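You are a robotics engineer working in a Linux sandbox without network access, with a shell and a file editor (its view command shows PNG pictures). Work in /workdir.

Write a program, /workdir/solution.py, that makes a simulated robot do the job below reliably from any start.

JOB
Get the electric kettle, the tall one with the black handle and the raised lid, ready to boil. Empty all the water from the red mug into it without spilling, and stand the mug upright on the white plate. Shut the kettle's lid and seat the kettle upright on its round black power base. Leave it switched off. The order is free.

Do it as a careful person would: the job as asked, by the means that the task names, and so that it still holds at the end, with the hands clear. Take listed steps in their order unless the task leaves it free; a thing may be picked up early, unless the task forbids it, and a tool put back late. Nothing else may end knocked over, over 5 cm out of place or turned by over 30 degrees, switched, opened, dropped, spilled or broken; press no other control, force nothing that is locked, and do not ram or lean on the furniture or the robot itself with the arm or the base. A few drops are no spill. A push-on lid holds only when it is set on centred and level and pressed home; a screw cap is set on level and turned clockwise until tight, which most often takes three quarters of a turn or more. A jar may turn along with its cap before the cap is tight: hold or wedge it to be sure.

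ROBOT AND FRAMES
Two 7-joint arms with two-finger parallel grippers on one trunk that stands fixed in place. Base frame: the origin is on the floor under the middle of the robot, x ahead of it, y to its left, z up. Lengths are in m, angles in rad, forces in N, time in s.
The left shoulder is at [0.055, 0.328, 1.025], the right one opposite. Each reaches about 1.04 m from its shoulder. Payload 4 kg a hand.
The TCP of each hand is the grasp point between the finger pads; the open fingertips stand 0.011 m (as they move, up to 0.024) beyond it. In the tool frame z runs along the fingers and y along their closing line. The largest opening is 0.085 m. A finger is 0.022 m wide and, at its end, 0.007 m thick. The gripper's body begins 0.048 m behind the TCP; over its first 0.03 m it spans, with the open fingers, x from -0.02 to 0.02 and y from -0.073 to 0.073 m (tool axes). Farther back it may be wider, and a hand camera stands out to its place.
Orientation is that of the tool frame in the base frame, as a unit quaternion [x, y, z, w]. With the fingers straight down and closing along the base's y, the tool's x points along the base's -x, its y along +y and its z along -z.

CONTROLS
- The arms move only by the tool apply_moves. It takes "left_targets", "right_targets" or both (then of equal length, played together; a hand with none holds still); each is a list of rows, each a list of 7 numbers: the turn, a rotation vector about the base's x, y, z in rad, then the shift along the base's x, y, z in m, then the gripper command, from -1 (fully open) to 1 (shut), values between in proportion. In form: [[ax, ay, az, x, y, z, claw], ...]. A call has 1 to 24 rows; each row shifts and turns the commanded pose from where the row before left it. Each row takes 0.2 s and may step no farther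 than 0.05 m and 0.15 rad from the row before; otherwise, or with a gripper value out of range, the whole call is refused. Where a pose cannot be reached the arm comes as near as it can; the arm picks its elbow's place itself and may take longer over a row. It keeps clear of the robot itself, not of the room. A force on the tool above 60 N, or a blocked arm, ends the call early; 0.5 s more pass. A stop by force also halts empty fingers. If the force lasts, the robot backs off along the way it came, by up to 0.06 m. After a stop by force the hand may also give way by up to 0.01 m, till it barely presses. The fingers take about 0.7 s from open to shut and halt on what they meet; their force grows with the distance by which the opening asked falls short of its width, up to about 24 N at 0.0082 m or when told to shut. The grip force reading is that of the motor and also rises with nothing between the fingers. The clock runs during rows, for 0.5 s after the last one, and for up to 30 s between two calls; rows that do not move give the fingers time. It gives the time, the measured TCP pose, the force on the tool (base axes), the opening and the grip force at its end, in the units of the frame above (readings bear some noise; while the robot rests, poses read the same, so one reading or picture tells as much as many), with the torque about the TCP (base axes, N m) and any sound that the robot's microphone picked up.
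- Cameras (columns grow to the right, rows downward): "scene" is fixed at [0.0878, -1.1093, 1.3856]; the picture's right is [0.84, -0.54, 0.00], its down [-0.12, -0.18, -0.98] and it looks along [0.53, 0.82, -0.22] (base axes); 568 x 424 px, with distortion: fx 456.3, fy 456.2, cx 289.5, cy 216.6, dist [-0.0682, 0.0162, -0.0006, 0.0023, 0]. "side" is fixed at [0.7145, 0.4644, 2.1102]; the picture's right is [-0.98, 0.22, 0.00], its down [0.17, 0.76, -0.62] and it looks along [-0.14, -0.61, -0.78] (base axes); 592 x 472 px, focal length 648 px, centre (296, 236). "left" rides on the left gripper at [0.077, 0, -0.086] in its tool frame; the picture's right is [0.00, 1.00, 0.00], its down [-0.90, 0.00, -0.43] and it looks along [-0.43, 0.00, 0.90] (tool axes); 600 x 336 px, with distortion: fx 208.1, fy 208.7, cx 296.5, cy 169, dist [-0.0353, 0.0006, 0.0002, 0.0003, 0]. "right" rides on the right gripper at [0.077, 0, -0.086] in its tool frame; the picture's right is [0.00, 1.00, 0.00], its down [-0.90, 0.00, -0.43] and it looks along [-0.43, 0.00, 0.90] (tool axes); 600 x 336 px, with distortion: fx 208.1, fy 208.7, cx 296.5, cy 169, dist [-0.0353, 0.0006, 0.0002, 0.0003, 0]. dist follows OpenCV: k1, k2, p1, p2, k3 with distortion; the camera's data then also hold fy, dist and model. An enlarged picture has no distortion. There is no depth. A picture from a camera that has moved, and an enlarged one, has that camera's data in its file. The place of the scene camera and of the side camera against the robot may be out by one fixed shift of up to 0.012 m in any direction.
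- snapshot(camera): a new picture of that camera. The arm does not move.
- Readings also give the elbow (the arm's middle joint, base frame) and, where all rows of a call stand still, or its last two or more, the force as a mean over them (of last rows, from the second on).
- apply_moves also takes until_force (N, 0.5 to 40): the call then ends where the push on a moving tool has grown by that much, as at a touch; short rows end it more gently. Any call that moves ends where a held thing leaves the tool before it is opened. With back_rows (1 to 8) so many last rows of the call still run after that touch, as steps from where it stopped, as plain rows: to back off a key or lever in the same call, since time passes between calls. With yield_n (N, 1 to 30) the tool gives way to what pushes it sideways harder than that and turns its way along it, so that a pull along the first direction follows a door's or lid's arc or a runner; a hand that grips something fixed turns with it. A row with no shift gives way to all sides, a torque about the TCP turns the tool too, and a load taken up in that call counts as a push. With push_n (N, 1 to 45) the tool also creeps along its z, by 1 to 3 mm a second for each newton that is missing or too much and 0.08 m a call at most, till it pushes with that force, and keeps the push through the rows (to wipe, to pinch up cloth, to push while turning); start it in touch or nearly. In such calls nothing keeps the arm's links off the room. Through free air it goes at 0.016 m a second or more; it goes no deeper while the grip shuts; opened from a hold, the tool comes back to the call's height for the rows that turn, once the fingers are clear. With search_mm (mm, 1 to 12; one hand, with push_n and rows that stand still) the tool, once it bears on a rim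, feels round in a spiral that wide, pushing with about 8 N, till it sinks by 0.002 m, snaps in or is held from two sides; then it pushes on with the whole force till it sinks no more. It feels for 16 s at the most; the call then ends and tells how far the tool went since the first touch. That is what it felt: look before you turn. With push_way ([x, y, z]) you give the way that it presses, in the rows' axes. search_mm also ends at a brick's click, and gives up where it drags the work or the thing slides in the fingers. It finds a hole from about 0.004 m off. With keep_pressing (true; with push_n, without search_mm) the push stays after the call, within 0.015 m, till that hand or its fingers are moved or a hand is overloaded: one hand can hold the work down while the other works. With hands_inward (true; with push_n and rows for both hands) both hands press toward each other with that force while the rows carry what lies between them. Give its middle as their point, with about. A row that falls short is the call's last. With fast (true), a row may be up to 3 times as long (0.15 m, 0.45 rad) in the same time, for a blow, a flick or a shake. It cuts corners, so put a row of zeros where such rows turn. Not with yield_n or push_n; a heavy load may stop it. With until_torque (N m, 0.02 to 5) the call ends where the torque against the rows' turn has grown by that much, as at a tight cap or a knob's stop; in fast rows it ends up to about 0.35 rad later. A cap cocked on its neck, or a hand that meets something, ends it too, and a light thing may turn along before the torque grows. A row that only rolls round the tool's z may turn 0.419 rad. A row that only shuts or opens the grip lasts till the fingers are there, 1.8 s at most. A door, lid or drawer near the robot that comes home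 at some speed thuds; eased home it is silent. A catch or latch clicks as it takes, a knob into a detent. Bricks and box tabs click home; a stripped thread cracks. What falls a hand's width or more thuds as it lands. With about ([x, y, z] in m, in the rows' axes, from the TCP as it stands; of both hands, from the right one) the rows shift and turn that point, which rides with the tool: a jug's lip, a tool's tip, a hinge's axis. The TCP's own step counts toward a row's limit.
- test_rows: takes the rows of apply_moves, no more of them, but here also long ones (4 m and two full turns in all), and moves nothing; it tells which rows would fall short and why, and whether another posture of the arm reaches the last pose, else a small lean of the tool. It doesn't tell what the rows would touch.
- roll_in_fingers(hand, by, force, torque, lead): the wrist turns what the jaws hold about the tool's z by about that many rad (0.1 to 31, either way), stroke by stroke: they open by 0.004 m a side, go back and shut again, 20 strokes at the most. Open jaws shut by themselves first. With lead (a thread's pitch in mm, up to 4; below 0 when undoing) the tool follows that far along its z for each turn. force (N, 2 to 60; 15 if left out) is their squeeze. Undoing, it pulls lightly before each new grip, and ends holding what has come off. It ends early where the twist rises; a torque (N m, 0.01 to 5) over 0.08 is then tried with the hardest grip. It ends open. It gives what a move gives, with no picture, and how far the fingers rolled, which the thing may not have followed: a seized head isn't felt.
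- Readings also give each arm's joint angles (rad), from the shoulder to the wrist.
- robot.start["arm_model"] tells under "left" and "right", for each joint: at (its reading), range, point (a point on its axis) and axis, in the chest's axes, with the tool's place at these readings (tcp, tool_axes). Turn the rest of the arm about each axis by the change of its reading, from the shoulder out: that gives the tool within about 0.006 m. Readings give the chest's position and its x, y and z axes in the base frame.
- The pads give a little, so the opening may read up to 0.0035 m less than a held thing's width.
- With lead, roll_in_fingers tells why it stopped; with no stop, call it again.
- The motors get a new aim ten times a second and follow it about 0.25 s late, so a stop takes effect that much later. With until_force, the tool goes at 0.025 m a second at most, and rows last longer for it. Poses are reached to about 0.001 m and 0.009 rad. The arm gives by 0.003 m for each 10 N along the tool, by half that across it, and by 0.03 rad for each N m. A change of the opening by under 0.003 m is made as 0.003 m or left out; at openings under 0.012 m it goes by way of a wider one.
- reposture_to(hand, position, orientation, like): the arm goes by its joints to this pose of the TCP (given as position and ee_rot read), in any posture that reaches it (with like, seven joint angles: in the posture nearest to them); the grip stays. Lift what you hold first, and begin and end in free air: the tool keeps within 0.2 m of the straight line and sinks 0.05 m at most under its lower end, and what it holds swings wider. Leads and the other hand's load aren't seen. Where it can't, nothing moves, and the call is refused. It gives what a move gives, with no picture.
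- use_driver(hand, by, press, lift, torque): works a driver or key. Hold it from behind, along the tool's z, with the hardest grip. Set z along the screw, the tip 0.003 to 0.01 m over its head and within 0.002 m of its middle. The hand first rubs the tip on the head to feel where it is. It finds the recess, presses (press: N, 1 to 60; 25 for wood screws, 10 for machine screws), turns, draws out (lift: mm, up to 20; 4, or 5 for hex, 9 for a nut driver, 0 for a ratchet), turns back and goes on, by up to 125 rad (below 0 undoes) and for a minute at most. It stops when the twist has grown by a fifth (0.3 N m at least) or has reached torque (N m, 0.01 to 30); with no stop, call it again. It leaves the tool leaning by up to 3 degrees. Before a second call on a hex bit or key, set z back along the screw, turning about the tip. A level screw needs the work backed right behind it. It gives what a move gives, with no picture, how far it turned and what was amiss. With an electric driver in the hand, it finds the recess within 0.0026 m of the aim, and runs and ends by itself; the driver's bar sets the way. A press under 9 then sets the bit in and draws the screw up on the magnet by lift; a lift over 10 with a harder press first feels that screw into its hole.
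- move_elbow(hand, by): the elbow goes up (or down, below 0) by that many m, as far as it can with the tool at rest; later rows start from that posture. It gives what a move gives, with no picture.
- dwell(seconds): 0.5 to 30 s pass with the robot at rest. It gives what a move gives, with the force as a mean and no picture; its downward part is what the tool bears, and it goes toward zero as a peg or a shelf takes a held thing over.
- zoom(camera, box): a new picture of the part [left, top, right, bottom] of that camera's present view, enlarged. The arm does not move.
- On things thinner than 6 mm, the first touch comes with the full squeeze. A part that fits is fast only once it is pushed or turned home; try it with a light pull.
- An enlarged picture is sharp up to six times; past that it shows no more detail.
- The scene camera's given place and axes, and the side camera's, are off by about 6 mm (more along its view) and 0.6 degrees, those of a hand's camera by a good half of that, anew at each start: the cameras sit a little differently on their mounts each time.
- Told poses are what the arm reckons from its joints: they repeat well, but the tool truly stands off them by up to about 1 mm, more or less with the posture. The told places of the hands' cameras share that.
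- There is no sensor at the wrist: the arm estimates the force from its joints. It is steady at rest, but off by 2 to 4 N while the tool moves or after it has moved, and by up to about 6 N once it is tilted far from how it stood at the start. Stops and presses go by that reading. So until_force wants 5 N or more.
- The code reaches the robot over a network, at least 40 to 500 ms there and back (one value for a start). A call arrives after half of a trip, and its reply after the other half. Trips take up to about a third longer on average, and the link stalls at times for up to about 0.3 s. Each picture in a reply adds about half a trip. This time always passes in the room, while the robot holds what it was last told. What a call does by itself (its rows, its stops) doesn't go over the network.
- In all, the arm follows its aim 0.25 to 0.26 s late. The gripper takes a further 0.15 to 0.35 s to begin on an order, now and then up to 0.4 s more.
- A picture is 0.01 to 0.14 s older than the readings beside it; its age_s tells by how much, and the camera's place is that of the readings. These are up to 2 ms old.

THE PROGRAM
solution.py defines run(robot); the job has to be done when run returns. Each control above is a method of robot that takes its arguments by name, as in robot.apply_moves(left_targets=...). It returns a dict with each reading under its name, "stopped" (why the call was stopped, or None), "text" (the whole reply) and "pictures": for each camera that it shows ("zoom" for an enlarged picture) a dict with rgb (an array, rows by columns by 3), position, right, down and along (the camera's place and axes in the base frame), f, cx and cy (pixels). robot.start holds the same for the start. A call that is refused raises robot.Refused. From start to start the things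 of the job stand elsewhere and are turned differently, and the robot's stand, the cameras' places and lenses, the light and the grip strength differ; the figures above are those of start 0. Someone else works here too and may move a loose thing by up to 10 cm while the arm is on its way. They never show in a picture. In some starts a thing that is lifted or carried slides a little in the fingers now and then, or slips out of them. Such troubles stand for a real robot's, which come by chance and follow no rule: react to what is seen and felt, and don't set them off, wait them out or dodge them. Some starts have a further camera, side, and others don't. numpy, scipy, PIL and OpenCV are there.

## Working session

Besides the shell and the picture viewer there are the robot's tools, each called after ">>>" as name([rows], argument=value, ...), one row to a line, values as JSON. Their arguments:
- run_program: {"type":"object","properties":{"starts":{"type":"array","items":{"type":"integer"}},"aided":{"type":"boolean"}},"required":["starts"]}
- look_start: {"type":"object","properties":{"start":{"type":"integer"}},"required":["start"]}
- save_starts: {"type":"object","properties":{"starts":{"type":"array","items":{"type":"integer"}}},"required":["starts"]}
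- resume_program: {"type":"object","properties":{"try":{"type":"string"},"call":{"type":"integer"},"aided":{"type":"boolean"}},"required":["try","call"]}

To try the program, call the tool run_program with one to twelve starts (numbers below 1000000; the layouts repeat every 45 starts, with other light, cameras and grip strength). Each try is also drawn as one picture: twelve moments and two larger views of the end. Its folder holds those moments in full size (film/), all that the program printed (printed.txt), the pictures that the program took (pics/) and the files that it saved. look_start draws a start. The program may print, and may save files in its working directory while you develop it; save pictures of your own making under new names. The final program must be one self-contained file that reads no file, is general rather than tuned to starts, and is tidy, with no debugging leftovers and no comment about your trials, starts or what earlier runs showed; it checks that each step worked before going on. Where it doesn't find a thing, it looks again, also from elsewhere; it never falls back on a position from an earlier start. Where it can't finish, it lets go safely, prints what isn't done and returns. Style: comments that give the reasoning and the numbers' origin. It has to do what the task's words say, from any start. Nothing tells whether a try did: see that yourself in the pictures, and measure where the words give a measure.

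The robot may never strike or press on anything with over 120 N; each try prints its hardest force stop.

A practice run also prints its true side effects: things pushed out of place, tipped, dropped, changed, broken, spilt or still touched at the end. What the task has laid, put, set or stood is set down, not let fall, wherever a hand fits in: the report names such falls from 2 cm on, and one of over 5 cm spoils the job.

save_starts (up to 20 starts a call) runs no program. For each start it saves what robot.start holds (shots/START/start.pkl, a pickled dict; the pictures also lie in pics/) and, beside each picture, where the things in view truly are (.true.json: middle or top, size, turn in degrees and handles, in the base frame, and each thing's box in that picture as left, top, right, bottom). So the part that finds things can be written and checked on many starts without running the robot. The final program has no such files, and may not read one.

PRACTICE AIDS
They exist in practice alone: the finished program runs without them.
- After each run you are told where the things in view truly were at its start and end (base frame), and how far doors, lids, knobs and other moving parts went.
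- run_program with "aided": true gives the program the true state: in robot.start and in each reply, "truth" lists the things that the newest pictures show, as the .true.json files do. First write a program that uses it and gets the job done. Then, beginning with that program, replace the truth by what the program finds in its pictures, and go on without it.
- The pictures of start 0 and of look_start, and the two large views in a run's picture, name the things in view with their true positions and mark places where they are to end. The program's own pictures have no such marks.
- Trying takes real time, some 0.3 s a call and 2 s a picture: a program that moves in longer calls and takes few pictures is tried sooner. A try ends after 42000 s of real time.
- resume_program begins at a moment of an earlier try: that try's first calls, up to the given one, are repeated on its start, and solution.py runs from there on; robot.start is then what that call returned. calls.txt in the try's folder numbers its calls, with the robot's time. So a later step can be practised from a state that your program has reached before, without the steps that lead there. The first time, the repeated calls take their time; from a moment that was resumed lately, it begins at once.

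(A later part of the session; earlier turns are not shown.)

```bash
cd /workdir && cat src/i_job.py src/g_eyes.py
```

```text
# ---------------------------------------------------------------- the job

MUG_AIMS = [-50, 180, -110]  # the yaws (in degrees) at which the mug's handle suits the right hand


class Job(Handling):
    """The job's steps. Each can be begun anew at any point, and ends with a check of its result."""

    def __init__(self, robot):
        super().__init__(robot)
        self.placed = set()  # the vessels that have been seen to stand well
        self.base_home = None  # where the power base was first seen
        self.shoves_left = 3

    def deliver(self, thing, dish, aims, done):
        if self.right.load or not done():
            uses = self.planner.deliveries(thing, dish)
            self.pick_up(thing, uses, {thing: aims})
            self.convey(self.right, uses, dish)
            self.set_down(self.right, dish.seat())
            if not done():
                raise Retry(f"the {thing.name} does not stand well on the {dish.name}")

    def base_on_plate(self):
        """On the plate's rim it slants by about 10 degrees; beside it, by no more than its cord makes it."""
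        return self.base.overlaps(self.plate) and tilt_of(self.base.pose) > 5 * DEG

    def clear_plate(self):
        """A base that lies on the plate's rim would lever the plate up under the kettle's weight.

        It is pushed off, if that leaves it well within the 0.05 m by which a thing may be moved.
        The job can be done without this, so it is given up after a few tries.
        """
        plate, base = self.plate, self.base
        if self.base_home is None:
            self.base_home = base.place
        beside = plate.place + (Plate.RADIUS + Base.RADIUS) * unit((base.place - plate.place) * [1, 1, 0])
        if self.shoves_left and self.base_on_plate() and norm(beside - self.base_home) < 0.04:
            self.shoves_left -= 1
            planned = {plate: plate.pose, base: base.pose}
            plan = self.begin(self.planner.shoves(self.right))
            self.see(plate, base)
            self.check_unmoved(planned, 0.006)
            plan.arm.move(plan.paths[1], step=0.004, until_force=12)
            self.recover()
            base.pose = standing(beside)
            self.see(plate, base)
            if self.base_on_plate():
                raise Retry("the power base still lies on the plate")

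    def mug_in_reach(self):
        """The hand needs about 0.05 m beside the kettle to get at a mug behind it."""
        self.see(self.mug, self.kettle)
        sight = np.array([self.right.chain.shoulder * [1, 1, 0] + COUNTER * UP, self.mug.place])
        return to_polyline(self.kettle.place, sight) > Kettle.RADIUS + 0.045

    def check_lid_up(self):
        """No water may go onto a shut lid. Before giving up, both hands look again from their lookouts."""
        if not self.eyes.lid_raised():
            self.put_back(self.right)
            self.post(self.right)
            self.see(self.kettle)
            raise Retry("the lid is not seen") if self.eyes.lid_raised() else Failed("the lid has fallen shut")

    def empty_mug(self):
        arm, mug = self.right, self.mug
        if arm.load is not mug:
            # A kettle that hides the mug goes aside, toward the plate: between two things that stand on it,
            # the worktop is sure to go on. At 0.26 m it leaves the hand 0.09 m between itself and the plate.
            beside_plate = self.plate.place + 0.26 * unit((self.kettle.place - self.plate.place) * [1, 1, 0])
            self.deliver(self.kettle, Spot(beside_plate), [110, -70], self.mug_in_reach)
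        aims = {self.kettle: [110, 60, 160, -30], mug: MUG_AIMS}  # at these yaws the raised lid is out of the way
        try:
            self.pick_up(mug, self.planner.pours, aims, np.inf if mug in self.placed else 2 * HARD)
        except NoWay:
            self.place_mug()  # on the plate it has room all round, and it leaves the kettle free to be turned
            raise
        tilting = self.convey(arm, self.planner.pours, self.kettle)
        self.check_lid_up()
        if not arm.can_follow(tilting @ inverse(arm.hold)):
            raise Retry("the arm cannot tip the mug from here")
        way_back = [*tilting[-2::-1], mug.pose, mug.carried(mug.pose)]
        try:
            # One brisk move: water that runs slowly clings to the mug's wall and drips off its foot.
            self.carry(arm, tilting, step=0.05, turn=0.08)
            if tilt_of(mug.pose) < POUR - 4 * DEG:  # the mug has sagged in the fingers
                self.carry(arm, tilting[-1])
            arm.rest(1.5)
            if tilt_of(mug.pose) < POUR - 8 * DEG:
                raise Retry("the mug was not tipped far enough")
        finally:
            if arm.load:
                arm.move([frame @ inverse(arm.hold) for frame in way_back if tilt_of(frame) <= tilt_of(mug.pose)],
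                         step=0.02, turn=0.09)

    def stands_on(self, thing, dish, offset):
        """Whether a vessel stands level with its dish and this near to its place on it."""
        self.see(thing, dish)
        on_seat = inverse(dish.seat()) @ thing.pose
        miss = norm(origin(on_seat)[:2])
        # A kettle that is off centre and leans by 3 degrees has a foot on the base's rim, unless the base rocks.
        on_rim = dish is self.base and miss > 0.004 and tilt_of(dish.pose) < 1.5 * DEG
        tilt = 2.5 * DEG if on_rim else 9 * DEG
        slack = 1.5 if thing in self.placed else 1  # so that noise does not undo an earlier verdict
        if miss < slack * offset and tilt_of(on_seat) < slack * tilt:
            self.placed.add(thing)
            return True
        return False

    def mug_placed(self):
        return self.stands_on(self.mug, self.plate, 0.03)

    def kettle_seated(self):
        return self.stands_on(self.kettle, self.base, 0.008)

    def place_mug(self):
        self.deliver(self.mug, self.plate, MUG_AIMS, self.mug_placed)

    def seat_kettle(self):
        self.deliver(self.kettle, self.base, [140, 180, 80, -70], self.kettle_seated)

    def reach_lid(self, moves):
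        """Brings shut fingers to the start of a move at the lid; gives the arm and the legs that remain."""
        def planning():
            plans = moves(self.right)
            if not plans or plans[0].cost > EASY:
                plans = sorted(plans + moves(self.left), key=lambda plan: plan.cost)
            return plans

        plans = self.arranged(planning, {self.kettle: [110, 180, -90]})
        planned = self.kettle.pose
        plan = self.begin(plans)
        self.see(self.kettle)
        self.check_unmoved({self.kettle: planned}, 0.012)
        return plan.arm, [shifted(path, self.kettle.place - origin(planned)) for path in plan.paths[1:]]

    def shut_lid(self):
        self.see(self.kettle, self.mug)
        if self.kettle.lid:
            arm, (push, away) = self.reach_lid(self.planner.nudges)
            self.go(arm, push, step=0.008)
            self.go(arm, away)
            if self.eyes.lid_raised():
                raise Retry("the lid stayed up")
        arm, (down, away) = self.reach_lid(self.planner.presses)
        arm.heard, strokes = "", 0
        touched = arm.move([down[0], shifted(down[-1], -0.012 * UP)], step=0.004, until_force=6)
        # Each stroke adds about 4 N. The stiffest catch takes 40 N; one that is home already stays silent.
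        while touched and "click" not in arm.heard and arm.force[2] < 45 and strokes < 14:
            arm.play([[0, 0, 0, 0, 0, -0.004, arm.claw]])
            strokes += 1
        latched = "click" in arm.heard or arm.force[2] >= 45
        arm.move(shifted(arm.pose, (0.01 + 0.004 * strokes) * UP), step=0.01)
        arm.move(away)
        if not latched:
            self.kettle.lid = Kettle.RAISED  # a nudge does no harm if it is down after all
            raise Retry("the lid did not latch")

    def attempt(self, step):
        self.planner.whim = 0
        for _ in range(12):
            try:
                if self.missing:
                    self.find()
                return step()
            except Retry as trouble:
                reason = str(trouble)
                self.planner.whim += 0 if isinstance(trouble, Changed) else 0.4
                self.recover()
        raise Failed(reason)

    def work(self, open_steps):
        """Does the steps, striking each from the list; then sees that all still holds with the hands clear."""
        for arm in self.arms:
            arm.move(raised(arm, arm.pose), step=0.04)
        while open_steps:
            self.attempt(open_steps[0])
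            del open_steps[0]
        for step in (self.place_mug, self.seat_kettle):
            open_steps.append(step)
            self.post(self.right)
            self.attempt(step)
            open_steps.clear()
        # A kettle whose foot is above the height of the base's rim does not sit in a dish that lies the right way up.
        # Turning the base over is not part of the job, so that is only reported.
        if self.kettle.place[2] > COUNTER + Base.HEIGHT + 0.003 or tilt_of(self.kettle.pose) > 7 * DEG:
            open_steps.append(self.seat_kettle)
            raise Failed("it stands on the power base, but that lies upside down or far aslant")


def run(robot):
    job = Job(robot)
    open_steps = [job.clear_plate, job.empty_mug, job.place_mug, job.shut_lid, job.seat_kettle]
    try:
        job.work(open_steps)
        print("Done: mug emptied and on the plate, lid shut, kettle on its base.")
    except Exception as reason:  # whatever the cause, a load must not be left in the air
        print(f"Not done: {', '.join(step.__name__.replace('_', ' ') for step in open_steps)} ({reason}).")
        for arm in job.arms:
            if arm.load:
                job.put_back(arm)


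# ---------------------------------------------------------------- finding the things

# The part of the worktop that is searched: all that the right hand can reach.
CELL = 0.003
GRID = np.insert(np.stack(np.mgrid[0.25:1.149:CELL, -1.05:0.449:CELL], -1), 2, COUNTER, -1)


def mark_votes(view, height, rings, colour):
    """For each place on the worktop, how well a thing's round top shows there, and how much of it could."""
    points = GRID + height * UP
    coarse = points[2::5, 2::5]
    free = unblocked(coarse.reshape(-1, 3), origin(view.pose), view.blockers).reshape(coarse.shape[:2])
    seen = view.contains(view.project(points)) & np.kron(free, np.ones((5, 5), bool))
    colours = view.colours(points)
    grey = colours.mean(2)
    cells = int(1.4 * rings[0][0] / CELL)
    x, y = np.mgrid[-cells:cells + 1, -cells:cells + 1] * CELL
    radii, votes = np.hypot(x, y) + 1e-9, 0
    for radius, cue in rings:
        slopes = np.gradient(cv2.GaussianBlur(colours @ CUES[cue], (3, 3), 0.5)) / (12 + cv2.blur(grey, (7, 7)) / 2)
        slopes *= seen / (np.hypot(*slopes) + 0.1)
        band = np.exp(-0.5 * ((radii - radius) / 0.002) ** 2)
        band /= band.sum()
        votes = votes + sum(cv2.filter2D(slope, -1, band * way / radii) for slope, way in zip(slopes, (x, y)))
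    # Light and dark count against the picture's own middle grey. The mug's red lies round its white inside.
    light = grey / np.median(view.rgb.mean(2)) - 1
    tint = {RED: 8 * (colours[..., 0] / (3 * grey + 10) - 0.47), WHITE: light, DARK: -2 * light}[colour]
    patch, gain = (radii < 1.4 * rings[0][0], 6) if colour == RED else (radii < 0.9 * rings[0][0], 1)
    fill = np.minimum(gain * cv2.filter2D(np.clip(tint, 0, 1) * seen, -1, patch / patch.sum()), 1)
    return cv2.dilate(votes * (0.15 + fill), np.ones((3, 3))), cv2.filter2D(seen.astype(float), -1, band)


def likely_places(votes):
    """The three places that the summed votes of some views favour, the likeliest first."""
    score, places = votes[0] / (1 + votes[1]), []
    for _ in range(3):
        places.append(GRID[np.unravel_index(score.argmax(), score.shape)])
        score[norm(GRID - places[-1]) < 0.04] = -1
    return places


def spreads(across, up=1e-4, tilt=1e-4, yaw=1e-4):
    return np.array([across, across, up, tilt, tilt, yaw])


class Eyes:
    """Keeps the things' poses up to date."""

    SURE = 0.42  # a true fit finds over half of its edges, a false one under a third

    def __init__(self, robot, arms, things):
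        self.arms, self.things = arms, things
        self.mug, self.kettle, self.plate, self.base = things
        self.cameras = [Camera(robot, name, arms) for name in robot.start["pictures"]]
        self.hands = {camera.arm: camera for camera in self.cameras if camera.arm}
        self.fingers = [(camera.first, Fingers(arm)) for arm, camera in self.hands.items()]
        refine(self.fingers, [], {}, list(self.hands.values()), (0.005, 0.003, 0.0015, 0.001))
        self.votes, self.sightings = {}, {}

    def trusted(self):
        return [camera for camera in self.cameras if camera.trusted]

    def close_ups(self, thing, cameras, margin):
        """Enlarged pictures of a thing from those cameras that see enough of it."""
        sightings = []
        for camera in cameras:
            points = visible_edges(thing, self.things, origin(camera.pose), camera.blockers())[0]
            points = points[camera.first.contains(camera.first.project(points, camera.pose))]
            if len(points) >= 25:
                sightings.append((camera.close_up(points, margin), thing))
        return sightings

    def prior(self, thing):
        """How freely a standing thing may lie: the base may rest on its cord, a vessel on that or on a dish."""
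        yaw = 1e-4 if thing.HANDLE is None else 0.2
        propped = thing is self.base or thing.lifted or thing is not self.plate and any(
            thing.overlaps(dish) for dish in (self.plate, self.base))
        if propped:
            return Prior(thing.pose, thing.place, spreads(0.01, 0.005, 0.07, yaw))
        place = thing.place * [1, 1, 0] + COUNTER * UP
        return Prior(standing(place, yaw_of(thing.pose)), place, spreads(0.01, 0.0005, 0.003, yaw))

    def shift(self, thing, sightings, pivot, spread, tries=1000):
        twist, score = search(sightings, self.things, pivot, spread, tries)
        thing.pose = twisted(thing.pose, pivot, twist)
        return score

    def spin(self, thing, sightings):
        """Tries the handle at every side; the present side is kept unless another is clearly better."""
        before, tried = thing.pose, []
        for turn in np.arange(18) * 20 * DEG:
            thing.pose = before @ standing([0, 0, 0], turn)
            score = self.shift(thing, sightings, thing.place, spreads(0.003, yaw=0.12), 100)
            tried.append((score + 8 * (turn == 0), thing.pose))
        thing.pose = max(tried, key=lambda pair: pair[0])[1]

    def settle(self, thing, sightings, spin=False):
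        """Fits a standing thing that is within about 0.03 m of its pose; gives the share of its edges that show."""
        for _ in range(3):
            prior = self.prior(thing)
            thing.pose = prior.pose
            self.shift(thing, sightings, prior.pivot, np.minimum(prior.spread, spreads(0.008, 1, 1, 0.08)))
            if norm(thing.place - prior.pivot) < 0.006:
                break
        if spin and thing.HANDLE is not None:
            self.spin(thing, sightings)
        share, count = refine(sightings, self.things, {thing: self.prior(thing)})
        return share if count > 40 else 0

    def revisit(self, dish, sightings):
        """The same for a dish. A vessel may hide most of it, and a fit to the rest drifts easily;
        so it keeps its pose unless another one is clearly better.
        """
        before, fixed = dish.pose, Prior(dish.pose, dish.place, spreads(1e-4))
        kept = refine(sightings, self.things, {dish: fixed}, reaches=(0.001,))[0] + 0.08
        under_kettle = self.kettle.pose @ pose(-Base.FLOOR * UP)
        if dish is self.base and norm(origin(under_kettle) - dish.place) < 0.018:
            dish.pose = under_kettle  # the kettle's weight may have rocked it
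        moved = self.settle(dish, sightings)
        if moved < kept:
            dish.pose = before
        return max(kept, moved)

    def follow(self, arm, sightings):
        """Fits a held thing, which may have slid, or sagged about the grip; says whether it is there."""
        thing, grip, best = arm.load, origin(arm.pose), (0, None)
        expected = arm.pose @ arm.hold
        for sag, swivel in np.array([[0, 0], [12, 0], [24, 0], [-12, 0], [6, 22], [6, -22]]) * DEG:
            thing.pose = turned(expected, grip, expected[:3, :3] @ [0, -sag, swivel])
            for spread in (spreads(0.004, 0.006, 0.08, 0.1), spreads(0.002, 0.002, 0.04, 0.04)):
                self.shift(thing, sightings, grip, spread)
            prior = Prior(expected, grip, spreads(0.004, 0.008, 0.15, 0.15))
            share, _ = refine(sightings, self.things, {thing: prior})
            best = max(best, (share, thing.pose), key=lambda pair: pair[0])
            if share > self.SURE + 0.15:
                break
        thing.pose = best[1] if best[0] > self.SURE else expected
        arm.hold = inverse(arm.pose) @ thing.pose
        return best[0] > self.SURE

    def recapture(self, arm):
        """Fits a kettle that has swung round its bar to somewhere beyond the fingertips."""
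        kettle, grip, tried = self.kettle, origin(arm.pose), []
        sightings = [(camera.close_up(grip[None], 0.25), kettle) for camera in self.trusted() if camera.arm is not arm]
        for height, skew, pitch in product([0.165, 0.19], range(120, 241, 20), range(-45, 16, 15)):
            kettle.pose = arm.pose @ inverse(aimed([0.113, 0, height], skew * DEG, pitch * DEG))
            tried.append((self.shift(kettle, sightings, grip, spreads(0.005, 0.006, 0.08, 0.08), 150), kettle.pose))
        arm.hold = inverse(arm.pose) @ max(tried, key=lambda pair: pair[0])[1]
        self.follow(arm, sightings)

    def look(self, thing, spin=False):
        """Updates a thing's pose from where the cameras are; says whether the thing was seen."""
        sightings = self.close_ups(thing, self.trusted(), 0.035)
        for arm in self.arms:
            if arm.load is thing:
                return bool(sightings) and self.follow(arm, sightings)
        before = thing.pose
        if sightings:
            share = self.revisit(thing, sightings) if thing.HANDLE is None else self.settle(thing, sightings, spin)
            if share > self.SURE:
                return True
        self.hunt([thing])
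        self.glance(self.trusted())
        if self.identify(thing):
            return True
        thing.pose = before
        return False

    def clear_spot(self, sightings):
        """Where on the plate's flat floor the mug stands clear of anything dark, such as a cord."""
        x, y = np.mgrid[-24:25, -24:25] * CELL
        floor = np.stack([x, y, 0 * x], -1)
        shades = [view.colours(self.plate.place + floor + (Plate.FLOOR + 0.003) * UP).mean(2) for view, _ in sightings]
        dark = floor[np.median([shade / np.percentile(shade, 80) for shade in shades], 0) < 0.4]
        spots = floor[norm(floor) < 0.03]
        room = cdist(spots, dark).min(1, initial=Mug.FOOT + 0.006)
        return spots[np.argmax(room - 0.1 * norm(spots))]

    def lid_raised(self):
        """Looks whether the lid is up. Over half of its outline shows then; by chance, a third may."""
        kettle, shown = self.kettle, []
        kettle.lid = Kettle.RAISED
        for view, _ in self.close_ups(kettle, self.trusted(), 0.035):
            offsets, clear = Scan(view, RaisedLid(kettle), [self.mug], 0.004).peaks(0.002)
            shown.extend(clear * (np.abs(offsets) < 0.003))
        if sum(shown) <= 0.46 * len(shown):
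            kettle.lid = 0
        return kettle.lid > 0

    # A hunt gathers votes over several views, and close-ups of the favourite places.

    def hunt(self, things):
        self.votes = {thing: 0 for thing in things}
        self.sightings = {thing: [] for thing in things}

    def glance(self, cameras):
        for view in [camera.wide() for camera in cameras]:
            for thing in self.votes:
                self.votes[thing] = self.votes[thing] + np.array(mark_votes(view, *thing.MARK))
        for thing, votes in self.votes.items():
            thing.pose = standing(likely_places(votes)[0])
        for thing in self.votes:
            self.sightings[thing] += self.close_ups(thing, cameras, 0.06)

    def identify(self, thing):
        """Whether one of the favourite places holds the thing."""
        for rank, place in enumerate(likely_places(self.votes[thing])):
            thing.pose = standing(place)
            sightings = self.close_ups(thing, self.trusted(), 0.06) if rank else self.sightings[thing]
            if sightings:
                self.shift(thing, sightings, place, spreads(0.012))
                if self.settle(thing, sightings, spin=True) > self.SURE:
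                    if thing is self.plate:
                        thing.spot = self.clear_spot(sightings)
                    return True
        return False

    def calibrate(self):
        """Moves cameras and things till all views agree; then takes in the room's cameras too."""
        for thing, sightings in self.sightings.items():
            self.shift(thing, sightings, thing.place, spreads(0.012))
            if thing is self.kettle:
                self.spin(thing, sightings)
        sightings = sum(self.sightings.values(), self.fingers)
        refine(sightings, self.things, {thing: self.prior(thing) for thing in self.things},
               list(self.hands.values()), (0.006, 0.004, 0.002, 0.001, 0.001))
        for camera in self.cameras:
            if not camera.arm:
                self.enlist(camera)

    def enlist(self, camera):
        """Finds a room camera's error from the things, whose poses the hands' cameras have given."""
        sightings = [pair for thing in self.things for pair in self.close_ups(thing, [camera], 0.06)]
        if len(sightings) < 3:
            return
        pivot = np.mean([thing.place for thing in self.things], 0)
        twist, _ = search(sightings, self.things, pivot, np.array([0.013] * 3 + [0.008] * 3), 2000)
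        seen_from = inverse(camera.mount) @ inverse(twisted(np.eye(4), pivot, twist)) @ camera.pose
        camera.error = np.r_[origin(seen_from), turn_between(np.eye(4), seen_from)]
        camera.trusted = refine(sightings, self.things, {}, [camera])[0] > self.SURE
        for view, thing in sightings if camera.trusted else []:
            self.sightings[thing].append((view, thing))
```

```bash
cd /workdir && cat src/h_handling.py
```

```text
# ---------------------------------------------------------------- handling things

class Retry(Exception):
    """Something was not as expected; the step begins anew after a fresh look."""


class Changed(Retry):
    """The plan was not at fault: a thing has moved or slid."""


class NoWay(Retry):
    """The arm cannot get at a thing where it stands."""


# Two rounds of looking: for each stop, the lookouts that the hands go to.
ROUNDS = [[{"right": 0, "left": 0}, {"right": 1}, {"right": 2, "left": 0}],
          [{"right": 3, "left": 1}, {"right": 4, "left": 2}, {"right": 1, "left": 0}]]
SHUT = 0.004  # fingers that are closer than this hold nothing
# A way to turn a vessel on the spot: the pose that it leaves, its cost, and the plans for its first swivel.
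Turn = namedtuple("Turn", "thing pose effort plans")
EASY, HARD = 1.5, 10  # a plan that costs less is not worth turning anything for; one that costs more, worth many turns


class Handling:
    """Moves that check themselves: getting about, taking, carrying and setting down."""

    def __init__(self, robot):
        self.arms = self.right, self.left = Arm(robot, "right"), Arm(robot, "left")
        self.things = self.mug, self.kettle, self.plate, self.base = Mug(), Kettle(), Plate(), Base()
        self.planner = Planner(self.arms, self.things)
        self.eyes = Eyes(robot, self.arms, self.things)
        self.missing = list(self.things)
        self.grip = self.gap = None  # the tool in the frame of the thing last taken, and the opening before
        self.trail = []  # where that thing stood, and its poses since then

    # Looking

    def find(self):
        """Looks for the missing things from one lookout after another."""
        for stops in ROUNDS:
            self.eyes.hunt(self.missing)
            for stop in stops:
                arms = [arm for arm in self.arms[::-1] if arm.side in stop]
                for arm in arms:
                    if not arm.load:
                        self.post(arm, stop[arm.side])
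                self.eyes.glance([self.eyes.hands[arm] for arm in arms])
            if len(self.missing) == len(self.things):
                self.eyes.calibrate()
            self.missing = [thing for thing in self.missing if not self.eyes.identify(thing)]
            if not self.missing:
                return
        raise Failed(f"the {self.missing[0].name} was not found")

    def see(self, *things, spin=False):
        for thing in things:
            if not self.eyes.look(thing, spin):
                self.missing.append(thing)
                raise Retry(f"the {thing.name} is not to be seen")

    def check_unmoved(self, planned, shift):
        for thing, before in planned.items():
            if not alike(before, thing.pose, shift, 12 * DEG):
                raise Changed(f"the {thing.name} has moved")

    def swung(self, arm):
        """Fingers that have closed to the bar's own thickness no longer hold the kettle like a fork."""
        return arm.load is self.kettle and SHUT < arm.gap < Kettle.GRIP.width - 0.007

    def watch(self, arm):
        """Sees how the load hangs, if need be from elsewhere; one that cannot be seen is put down."""
        load, other = arm.load, self.other(arm)
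        if self.swung(arm):
            raise Changed("the kettle has swung round in the fingers")
        seen = self.eyes.look(load) or self.post(other, 1) and self.eyes.look(load)
        self.post(other)
        if not seen:
            if arm.gap > SHUT:
                self.put_back(arm)
            raise Retry(f"the {load.name} is not seen in the hand")

    # Getting about

    def other(self, arm):
        return self.left if arm is self.right else self.right

    def travel(self, arm, goal, angles=None):
        """From one high pose to another: straight if that ends in the posture wanted, else by the joints."""
        path = line(arm.pose, goal, 12)
        postures, slack = arm.chain.follow(arm.angles[None], path[None])
        links = arm.chain.links(postures[0])
        free = links[:, 4, 2].min() > 1.13 and to_polyline(links, MAST).min() > 0.11
        direct = slack[0] > 0.1 and free and (angles is None or np.abs(postures[0, -1] - angles).max() < 0.3)
        if direct and arm.can_follow(path) and not arm.move(goal, step=0.04, turn=0.13) and arm.at(goal):
            return True
        if angles is None:
            angles = arm.chain.easiest(goal)
        if arm.reposture(angles, goal):
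            return True
        for way in ([goal], [raised(arm, aimed(arm.chain.shoulder + [0.4, 0, 0], 0, 50 * DEG)), goal]):
            path = route([arm.pose, *way], [8] * len(way))[1:]
            if arm.can_follow(path) and not arm.move(path):
                arm.reposture(angles, goal)
                return arm.at(goal)
        return False

    def post(self, arm, number=0):
        goal = LOOKOUTS[arm.side][number]
        return arm.at(goal) or self.travel(arm, goal)

    def go(self, arm, path, **options):
        """Moves along a path. A load bends the arm a little, so the end need only be near."""
        stopped = arm.move(path, **options)
        if stopped or not alike(arm.pose, np.reshape(path, (-1, 4, 4))[-1], 0.025 if arm.load else 0.008, 0.15):
            raise Retry(stopped or "the arm fell short")

    def begin(self, plans):
        """Takes the arm down the first leg of the best plan that the robot itself can follow."""
        planned = {thing: thing.pose for thing in (self.mug, self.kettle)}
        for plan in plans[:8]:
            arm = plan.arm
            self.post(self.other(arm))
            if self.travel(arm, plan.paths[0][0], plan.angles) and arm.can_follow(np.concatenate(plan.paths)):
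                arm.set_gap(plan.gap)
                for thing in planned:
                    self.eyes.look(thing)
                self.check_unmoved(planned, 0.012)
                self.go(arm, plan.paths[0])
                return plan
        raise NoWay("no way found for the arm")

    def confirmed(self, plans):
        """The best plan from the arm's present posture that the robot itself can follow."""
        return next((plan for plan in plans[:12] if plan.arm.can_follow(np.concatenate(plan.paths))), None)

    def back_out(self, arm):
        """Takes an empty hand out from between the things; failing a plan, well back along its fingers."""
        if origin(arm.pose)[2] < HIGH - 0.02:
            plan = self.confirmed(self.planner.exits(arm))
            arm.move(plan.paths[0][-1] if plan else backed(arm.pose, 2 * BACK), step=0.012)

    def rise(self, arm):
        if origin(arm.pose)[2] < HIGH - 0.02:
            arm.move(raised(arm, arm.pose))

    # Taking and setting down

    def take(self, plans, grasps):
        """Goes in for a grasp in stages, following small shifts of the thing, and shuts the fingers."""
        thing, planned = grasps.thing, grasps.thing.pose
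        plan = self.begin(plans)
        arm, self.grip, self.gap = plan.arm, inverse(planned) @ plan.paths[1][-1], grasps.gap
        for short, options in ((0.045, {"step": 0.012}), (0, {"step": 0.005, "until_force": 9})):
            self.see(thing, spin=short > 0)
            self.check_unmoved({thing: planned}, 0.015)
            self.go(arm, backed(thing.pose @ self.grip, short), **options)
        arm.set_gap(0)
        if abs(arm.gap - grasps.width) > 0.007:
            arm.set_gap(grasps.gap)
            raise Retry(f"the fingers missed the {thing.name}")
        arm.load, arm.hold, self.trail = thing, inverse(arm.pose) @ thing.pose, [thing.pose]
        return plan

    def carry(self, arm, frames, step=0.015, turn=0.06):
        """Takes the load through these poses, and looks at it."""
        self.go(arm, frames @ inverse(arm.hold), step=step, turn=turn)
        self.watch(arm)

    def lift(self, arm):
        """Raises the load a little at a time, since it sags as it takes its weight, till it hangs free."""
        thing = arm.load
        floor, thing.lifted = thing.bottom(thing.pose), True
        aim = thing.pose @ pose(turn=[np.sign(arm.hold[2, 1]) * thing.TIP, 0, 0])
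        for _ in range(5):
            self.carry(arm, thing.at_height(aim, floor + thing.RISE), step=0.005)
            aim = thing.carried(thing.pose)
            if alike(thing.pose, aim, 1, 0.07) and thing.bottom(thing.pose) > floor + thing.RISE / 2:
                return
        raise Retry(f"the {thing.name} does not hang free")

    def convey(self, arm, uses, target):
        """Takes the load through the first three legs of a carry; gives its poses for the fourth."""
        plan = self.confirmed(self.planner.go_on(arm, uses))
        if not plan:
            self.put_back(arm)
            raise Retry("no way found to carry it on")
        load, hold, aim = arm.load, arm.hold, target.pose
        for path in plan.paths[:3]:
            self.trail.append(load.pose)
            self.carry(arm, path @ hold)
            if target in self.things:
                self.see(target)
            self.check_unmoved({target: aim}, 0.01)
            if not alike(hold, arm.hold, 0.012, 8 * DEG):
                raise Changed(f"the {load.name} has slid in the fingers")
        return target.pose @ inverse(aim) @ plan.paths[3] @ hold

    def land(self, arm, rest):
        """Lands the load's nose and lets the load tip level about it; says whether it stands."""
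        thing, hanging = arm.load, arm.force[2]
        landed = thing.landing(thing.pose, rest) @ inverse(arm.hold)
        level = shifted(landed, origin(rest @ inverse(arm.hold)) - origin(landed))
        # The arm springs back by up to 1 mm for each N that it is relieved of.
        path = [shifted(landed, 0.005 * UP), landed, level, shifted(level, -0.035 * UP)]
        stopped = arm.move(path, step=0.003, until_force=thing.WEIGHT + 4)
        for _ in range(5):  # after such a stop the hand gives way, and so takes up part of the weight again
            if stopped and arm.force[2] < hanging + thing.WEIGHT - 5:
                arm.move(shifted(arm.pose, -0.003 * UP))
        return bool(stopped) or arm.force[2] > hanging + max(thing.WEIGHT - 5, 4)

    def set_down(self, arm, seat):
        thing = arm.load
        rest = seat @ standing([0, 0, 0], yaw_of(thing.pose))
        arm.move(shifted(thing.landing(thing.carried(thing.pose), rest), 0.015 * UP) @ inverse(arm.hold), step=0.006)
        self.watch(arm)
        if not self.land(arm, rest):
            raise Retry(f"the {thing.name} met nothing to stand on")
        self.release(arm, rest)

    def put_back(self, arm):
        """Takes the load back the way it came, sets it down where it stood and lets go."""
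        thing, (rest, *way) = arm.load, self.trail
        above = shifted(thing.landing(thing.carried(thing.pose), rest), thing.RISE * UP)
        arm.move(shifted(np.array([*way[::-1], above]), 0.01 * UP) @ inverse(arm.hold), step=0.015, turn=0.06)
        self.eyes.look(thing)
        self.land(arm, rest)
        self.release(arm, rest)

    def stand_up(self, arm):
        """Sets down a kettle that has swung out beyond the fingers and hangs aslant in their pinch.

        It is lowered till its foot bears, and rocked back about that point while it pivots between the pads.
        """
        kettle = self.kettle
        self.eyes.recapture(arm)
        arm.move(kettle.at_height(kettle.pose, COUNTER) @ inverse(arm.hold), step=0.005, until_force=6)
        axis = unit(np.cross(kettle.pose[:3, 2], UP))
        toe = kettle.place + Kettle.FOOT * np.cross(kettle.pose[:3, 2], axis)
        rocking = turned(kettle.pose, toe, np.outer(np.linspace(0, tilt_of(kettle.pose), 7)[1:], axis))
        rigid = rocking @ inverse(arm.hold)
        path = line(arm.pose, aimed(origin(rigid[-1]), bearing(rigid[-1, :3, 2]), 15 * DEG), len(rigid))
        path[:, :3, 3] = origin(rigid)
        for tool in path:
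            arm.move(tool, step=0.005, turn=0.05, until_force=15)
        kettle.pose, self.grip = rocking[-1], inverse(rocking[-1]) @ path[-1]
        self.release(arm, kettle.pose)

    def centre(self, arm, thing, rest):
        """Centres the open fingers on what they held, if it is still there; says whether it is.

        A thing that is not seen standing may hang aslant from a finger, and is let down to its place.
        """
        seen = self.eyes.look(thing, spin=True)
        if not seen:
            arm.move(rest @ self.grip, step=0.005, turn=0.05, until_force=8)
        if (seen or self.eyes.look(thing, spin=True)) and alike(arm.pose, thing.pose @ self.grip, 0.04, 0.6):
            arm.move(thing.pose @ self.grip, step=0.005, turn=0.05, until_force=8)
            return True
        return not seen

    def release(self, arm, rest):
        """Opens and backs out. A finger may hook the handle, so the hand rises only once it is seen to be free."""
        thing, arm.load = arm.load, None
        arm.set_gap(self.gap)
        for tried in range(3):
            if not self.centre(arm, thing, rest) and tried:
                break
            self.back_out(arm)
        self.rise(arm)

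    def recover(self):
        """Brings the hands into a state from which a step can begin."""
        for arm in self.arms:
            if self.swung(arm):
                self.stand_up(arm)
            load = arm.load
            # Fingers that have shut have lost their load, unless its handle still hangs on them.
            if load and arm.gap < SHUT and not (self.eyes.look(load) and load.bottom(load.pose) > COUNTER + 0.025):
                self.release(arm, load.pose)
            if not arm.load:
                self.back_out(arm)
                self.rise(arm)

    # Turning vessels to where the arm can work with them

    def grasps_to_turn(self, thing):
        return self.planner.by_body() if thing is self.mug else self.planner.by_handle(thing, thing.GRIP_TO_TURN)

    def swivel_plans(self, thing, yaw):
        """Plans for either arm that turn a thing on the spot a good deal nearer to a yaw."""
        grasps = self.grasps_to_turn(thing)
        uses = self.planner.swivels(grasps, yaw)
        return sorted((plan for arm in self.arms for plan in self.planner.fetch(arm, grasps, uses, False)),
                      key=lambda plan: plan.cost) if uses else []

    def swivel(self, thing, plans):
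        before = thing.pose
        plan = self.take(plans, self.grasps_to_turn(thing))
        arm = plan.arm
        arm.move(thing.pose @ inverse(before) @ plan.paths[2], step=0.012, turn=0.07)
        self.release(arm, thing.pose)
        self.see(thing)

    def supposing(self, poses, planning):
        """The plans that there would be with things at other poses."""
        before = {thing: thing.pose for thing in poses}
        for thing in poses:
            thing.pose = poses[thing]
        plans = planning()
        for thing in poses:
            thing.pose = before[thing]
        return plans

    def turn_options(self, thing, yaws, most):
        """What up to so many swivels toward each yaw would achieve."""
        for yaw in np.array(yaws) * DEG:
            turn = Turn(thing, thing.pose, 0, None)
            for _ in range(most):
                plans = self.supposing({thing: turn.pose}, lambda: self.swivel_plans(thing, yaw))
                if not plans:
                    break
                reached = plans[0].paths[2][-1] @ inverse(plans[0].paths[1][-1]) @ turn.pose
                turn = Turn(thing, reached, turn.effort + 1 + plans[0].cost / 2, turn.plans or plans)
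                yield turn

    def arranged(self, planning, aims, limit=np.inf):
        """The plans for a step, after turning vessels toward some of their aims if that is worth it.

        There are none if turns and step together would cost more than the limit.
        """
        plans = planning()
        for _ in range(5):
            least, chosen = plans[0].cost if plans else np.inf, None
            if least < EASY:
                break
            most = 3 if least > HARD else 1
            options = [[None, *self.turn_options(thing, yaws, most)] for thing, yaws in aims.items()]
            mixes = [[turn for turn in mix if turn] for mix in product(*options)][1:]
            efforts = [sum(turn.effort for turn in mix) for mix in mixes]
            for effort, mix in sorted(zip(efforts, mixes), key=lambda pair: pair[0]):
                if effort < least - 0.3:
                    found = self.supposing({turn.thing: turn.pose for turn in mix}, planning)
                    if found and effort + found[0].cost < least:
                        least, chosen = effort + found[0].cost, mix[0]
            if least > limit:
                return []
            if not chosen:
                break
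            self.swivel(chosen.thing, chosen.plans)
            plans = planning()
        return plans

    def pick_up(self, thing, uses, aims, limit=np.inf):
        """Has the right hand hold a vessel in a way that lets it go on; it may do so already."""
        if self.right.load is not thing:
            self.see(*self.things, spin=True)
            grasps = self.planner.by_handle(thing, thing.GRIP)
            plans = self.arranged(lambda: self.planner.fetch(self.right, grasps, uses, True), aims, limit)
            self.take(plans, grasps)
            self.lift(self.right)
            # A handle that pries the fingers apart may slide off their tips if they point down.
            if self.right.gap > grasps.width + 0.007 and pitch_of(self.right.pose) > 11 * DEG and not self.planner.wary:
                self.planner.wary = True
                self.put_back(self.right)
                raise Changed(f"the {thing.name} hangs loosely")
```

```bash
cd /workdir && ls runs/031_start39 runs/034_start177346 && cat v/tb.py v/seat.py v/fin.py | head -120; cat dev/wrap.py
```

```text
runs/031_start39:
calls.txt
film
film.png
log.pkl
out.txt
pics
printed.txt
solution.py

runs/034_start177346:
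calls.txt
film
film.png
pics
printed.txt
solution.py
import pickle,glob,os,numpy as np
np.set_printoptions(precision=3,suppress=True)
for r in sorted(glob.glob('runs/02[2-9]*')+glob.glob('runs/03*')):
    if not os.path.exists(r+'/log.pkl'): continue
    L=pickle.load(open(r+'/log.pkl','rb')); L=L[0] if isinstance(L,tuple) else L
    B=[e['T']['kettle base'] for e in L if 'kettle base' in e.get('T',{})]
    if B and B[0]['tilt']>=3:
        a,b=B[0],B[-1]; far=max(np.linalg.norm(np.array(x['centre'])-a['centre']) for x in B)
        print(r,np.array(b['centre'])-a['centre'],'max %.3f'%far,'tilt',a['tilt'],b['tilt'],'yaw',a['yaw'],b['yaw'],a['foot_top_z'],b['foot_top_z'])
exec(open('/workdir/dev/replay.py').read())
for d in sorted(glob.glob('runs/02[4-9]*')+glob.glob('runs/03*')):
    n=os.path.basename(d)
    if not os.path.exists(d+'/log.pkl') or n.startswith('029'): continue
    try: r=Run(n)
    except Exception as x: print(n,'skip',x); continue
    prev=None
    for i,e in enumerate(r.LOG):
        if e['thing']!='power base' or e['what']!='look' or not 0<=e['last']-e['first']<=3: continue
        st=e['before']; K,B=st['things']['kettle'],st['things']['power base']
        if any(a[3] for a in st['arms'].values()) or norm(origin(K)-origin(B))>0.05: continue
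        if prev is not None and norm(origin(K)-prev[0])<0.002 and i-prev[1]<12: continue
        prev=origin(K),i
        e,V=r.at(i); t=r.by['power base']; k=r.by['kettle']; k.lifted=True; S=[(v,t) for v in V]; before=t.pose
        kept=refine(S,r.things,{t:Prior(t.pose,t.place,spreads(1e-4))},reaches=(0.001,))[0]
        t.pose=k.pose@pose(-Base.FLOOR*UP)
        seated=refine(S,r.things,{t:Prior(t.pose,t.place,spreads(0.0015,0.001,0.01))},reaches=(0.002,0.001))[0]; es=err(e,t)
        t.pose=before; sh=r.E.revisit(t,S); on=inverse(t.seat())@k.pose
        T=e['T']['kettle base']; tr=apply(inverse(k.pose),np.array([T['centre']]))[0]*1000
        print('%-15s %3d true base in kettle(%3.0f %3.0f %3.0f) kt%.0f bt%d | kept %.2f seated %.2f %s | now %.2f %s miss %.0f tilt %.1f'%(n,i,*tr,tilt_of(k.pose)/DEG,T['tilt'],kept,seated,es,sh,err(e,t),1000*norm(origin(on)[:2]),tilt_of(on)/DEG),flush=True)
import pickle,glob,os,numpy as np
rows=[]
for d in sorted(glob.glob('runs/02[4-9]*')+glob.glob('runs/03[01]*')):
    if not os.path.exists(d+'/log.pkl'): continue
    L=pickle.load(open(d+'/log.pkl','rb'))[0]; st=L[-1]['after']['things']; K,B=st['kettle'],st['power base']
    if np.linalg.norm((K-B)[:2,3])<0.02:
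        rows.append((round((K[2,3]-0.92)*1000,1),round(float(np.degrees(np.arccos(min(K[2,2],1)))),1),os.path.basename(d),L[-1]['T']['kettle base']['tilt']))
rows.sort(reverse=True)
for r in rows[:16]: print(r)
print(len(rows),rows[-1])


# ======== dev only
import pickle, sys, traceback, time as _time
NAMES = {'mug': 'mug', 'kettle': 'electric kettle', 'plate': 'side plate', 'power base': 'kettle base'}
MID = {'mug': [.0182, 0, .0475], 'kettle': [.032, 0, .111], 'plate': [0, 0, .01], 'power base': [0, 0, .0115]}
np.set_printoptions(precision=3, suppress=True, linewidth=200)
class Spy:
    def __init__(s, robot):
        s.r = robot; s.start = robot.start; s.Refused = robot.Refused; s.T = {}; s.n = 0; s.t = 0; s.pics = 0; s.fresh = set(); s.lines = []
        s.take(robot.start, 'start')
    def take(s, r, name):
        s.t = r.get('time', s.t)
        for t in r.get('truth', []): s.T[t['name']] = t; s.fresh.add(t['name'])
        if name not in ('zoom', 'snapshot', 'start'):
            for l in r['text'].split('\n'):
                if l and not l.startswith(('time', 'left_', 'right_', 'chest', 'truth', 'right joints', 'left joints')) and 'would reach' not in l and 'every row' not in l and 'as much as was asked' not in l:
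                    say('    >', name[:4], l[:170])
        return r
    def __getattr__(s, name):
        def call(**k):
            s.n += 1; s.pics += name in ('zoom', 'snapshot')
            try: return s.take(getattr(s.r, name)(**k), name)
            except s.Refused as e: say('    REFUSED', name, str(e)[:150]); raise
        return call
SPY = JOB = None; LOG = []; VIEWS = {}
def say(*a): print('%5.0f [%d/%d]' % (SPY.t, SPY.n, SPY.pics) if SPY else '', *a, flush=True)
def err(t):
    T = SPY.T.get(NAMES[t.name])
    if T is None or t.pose is None: return ''
    d = (apply(t.pose, np.array([MID[t.name]]))[0] - T['centre']) * 1000
    return 'e(%.0f %.0f %.0f)' % tuple(d) + (' y%.0f/%.0f' % (yaw_of(t.pose) / DEG, T['yaw']) if t.HANDLE is not None else '') + ' t%.0f/%d' % (tilt_of(t.pose) / DEG, T['tilt']) + ('' if NAMES[t.name] in SPY.fresh else ' old')
def state():
    return dict(things={t.name: t.pose for t in JOB.things}, lid=JOB.kettle.lid, errors={c.name: c.error for c in JOB.eyes.cameras},
                arms={a.side: (a.pose, a.angles, a.gap, a.load and a.load.name, a.hold) for a in JOB.arms})
_vinit = View.__init__
def vinit(s, camera, picture, blockers):
    _vinit(s, camera, picture, blockers); s.number = SPY.pics
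    if len(blockers): VIEWS[SPY.pics] = (camera.name, blockers.astype(np.float32))
View.__init__ = vinit
_agree = refine; LAST = [0, 0]
def refine(*a, **k):
    LAST[:] = _agree(*a, **k); return tuple(LAST)
def logged(name):
    f = getattr(Eyes, name)
    def g(s, *a, **k):
        e = dict(what=name, thing=a[0].name if a and isinstance(a[0], Thing) else None, first=SPY.pics + 1, before=state(), call=SPY.n); SPY.fresh = set(); c = _time.process_time()
        out = f(s, *a, **k)
        e.update(last=SPY.pics, after=state(), out=out, T={k: v for k, v in SPY.T.items() if 'kettle' in k or k in NAMES.values()}); LOG.append(e)
        if e['thing']:
            held = [x for x in JOB.arms if x.load is a[0]]
            extra = ' HELD gap%.4f F%s' % (held[0].gap, held[0].force.round(0)) if held else ''
            if held and a[0] is JOB.kettle: extra += ' tq%.2f z%.3f' % (held[0].chain.strain(held[0].angles[None], 17, a[0].place)[0], a[0].bottom(a[0].pose) - COUNTER)
            say('  ', name, a[0].name, 'ok' if out else 'NOT SEEN', 'a%.2f/%d' % tuple(LAST), err(a[0]), extra, '%.1fs' % (_time.process_time() - c), '#%d' % (len(LOG) - 1))
        elif name == 'lid_raised': say('   lid', out, SPY.T.get('kettle lid', {}).get('now'), '#%d' % (len(LOG) - 1))
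        elif name == 'recapture': say('   recapture', 'a%.2f/%d' % tuple(LAST), err(s.kettle), origin(inverse(a[0].hold)), '#%d' % (len(LOG) - 1))
        elif name == 'calibrate': say('   trusted', [c.name for c in s.trusted()])
        return out
    setattr(Eyes, name, g)
for n in ('look', 'identify', 'lid_raised', 'glance', 'calibrate', 'recapture'): logged(n)
def told(name):
    f = getattr(Job, name)
    def g(s, *a, **k):
        say(name, *[x.name if isinstance(x, Thing) else x.side if isinstance(x, Arm) else '' for x in a], *(['F', a[0].force.round(0), 'gap', a[0].gap] if a and isinstance(a[0], Arm) else []))
        if name == 'begin' and a[0]:
            p = a[0][0]; z = p.paths[1][-1][:3, 2]; say('   plan %s cost %.1f az %.0f pitch %.0f' % (p.arm.side, p.cost, bearing(z) / DEG, np.arcsin(-z[2]) / DEG))
        out = f(s, *a, **k)
        if name == 'find': say('   spot', s.plate.spot)
        if name == 'stands_on': o = inverse(a[1].seat()) @ a[0].pose; say('   on seat', origin(o), 'tilt %.1f' % (tilt_of(o) / DEG), out)
        if name == 'convey':
            say('   end pose: tilt %.0f yaw %.0f' % (tilt_of(out[-1]) / DEG, yaw_of(out[0]) / DEG), origin(out[-1]) - a[2].place, 'q', a[0].angles.round(1))
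        return out
    setattr(Job, name, g)
for n in ('find', 'clear_plate', 'empty_mug', 'place_mug', 'shut_lid', 'seat_kettle', 'swivel', 'begin', 'lift', 'convey', 'set_down', 'release', 'put_back', 'stands_on', 'stand_up'):
    _name = n; told(n); getattr(Job, n).__name__ = n
_go = Planner.go_on
def go_on(s, arm, uses):
    p = _go(s, arm, uses); say('   go_on', '%.1f' % p[0].cost if p else 'none'); return p
Planner.go_on = go_on
_ex = Planner.exits
def exits(s, arm):
    p = _ex(s, arm); say('   exit', '%.1f %s' % (p[0].cost, origin(p[0].paths[0][-1]) - origin(arm.pose)) if p else 'NONE'); return p
Planner.exits = exits
_rinit = Retry.__init__
Retry.__init__ = lambda s, m: (say('RETRY', m, JOB.right.force.round(0), JOB.right.gap), _rinit(s, m))[1]
_work = Job.work
def work(s, steps):
    try: _work(s, steps)
    except Exception: traceback.print_exc(file=sys.stdout); raise
Job.work = work
_jinit = Job.__init__
def jinit(s, robot):
    global JOB; JOB = s; _jinit(s, robot)
Job.__init__ = jinit
_run = run
def run(robot):
    global SPY
    real = sys.stdout; sys.stdout = open('out.txt', 'w')
    try:
        SPY = Spy(robot); _run(SPY)
    except Exception: traceback.print_exc(file=sys.stdout)
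    finally:
        say('end'); pickle.dump((LOG, VIEWS), open('log.pkl', 'wb')); sys.stdout.close(); sys.stdout = real
```

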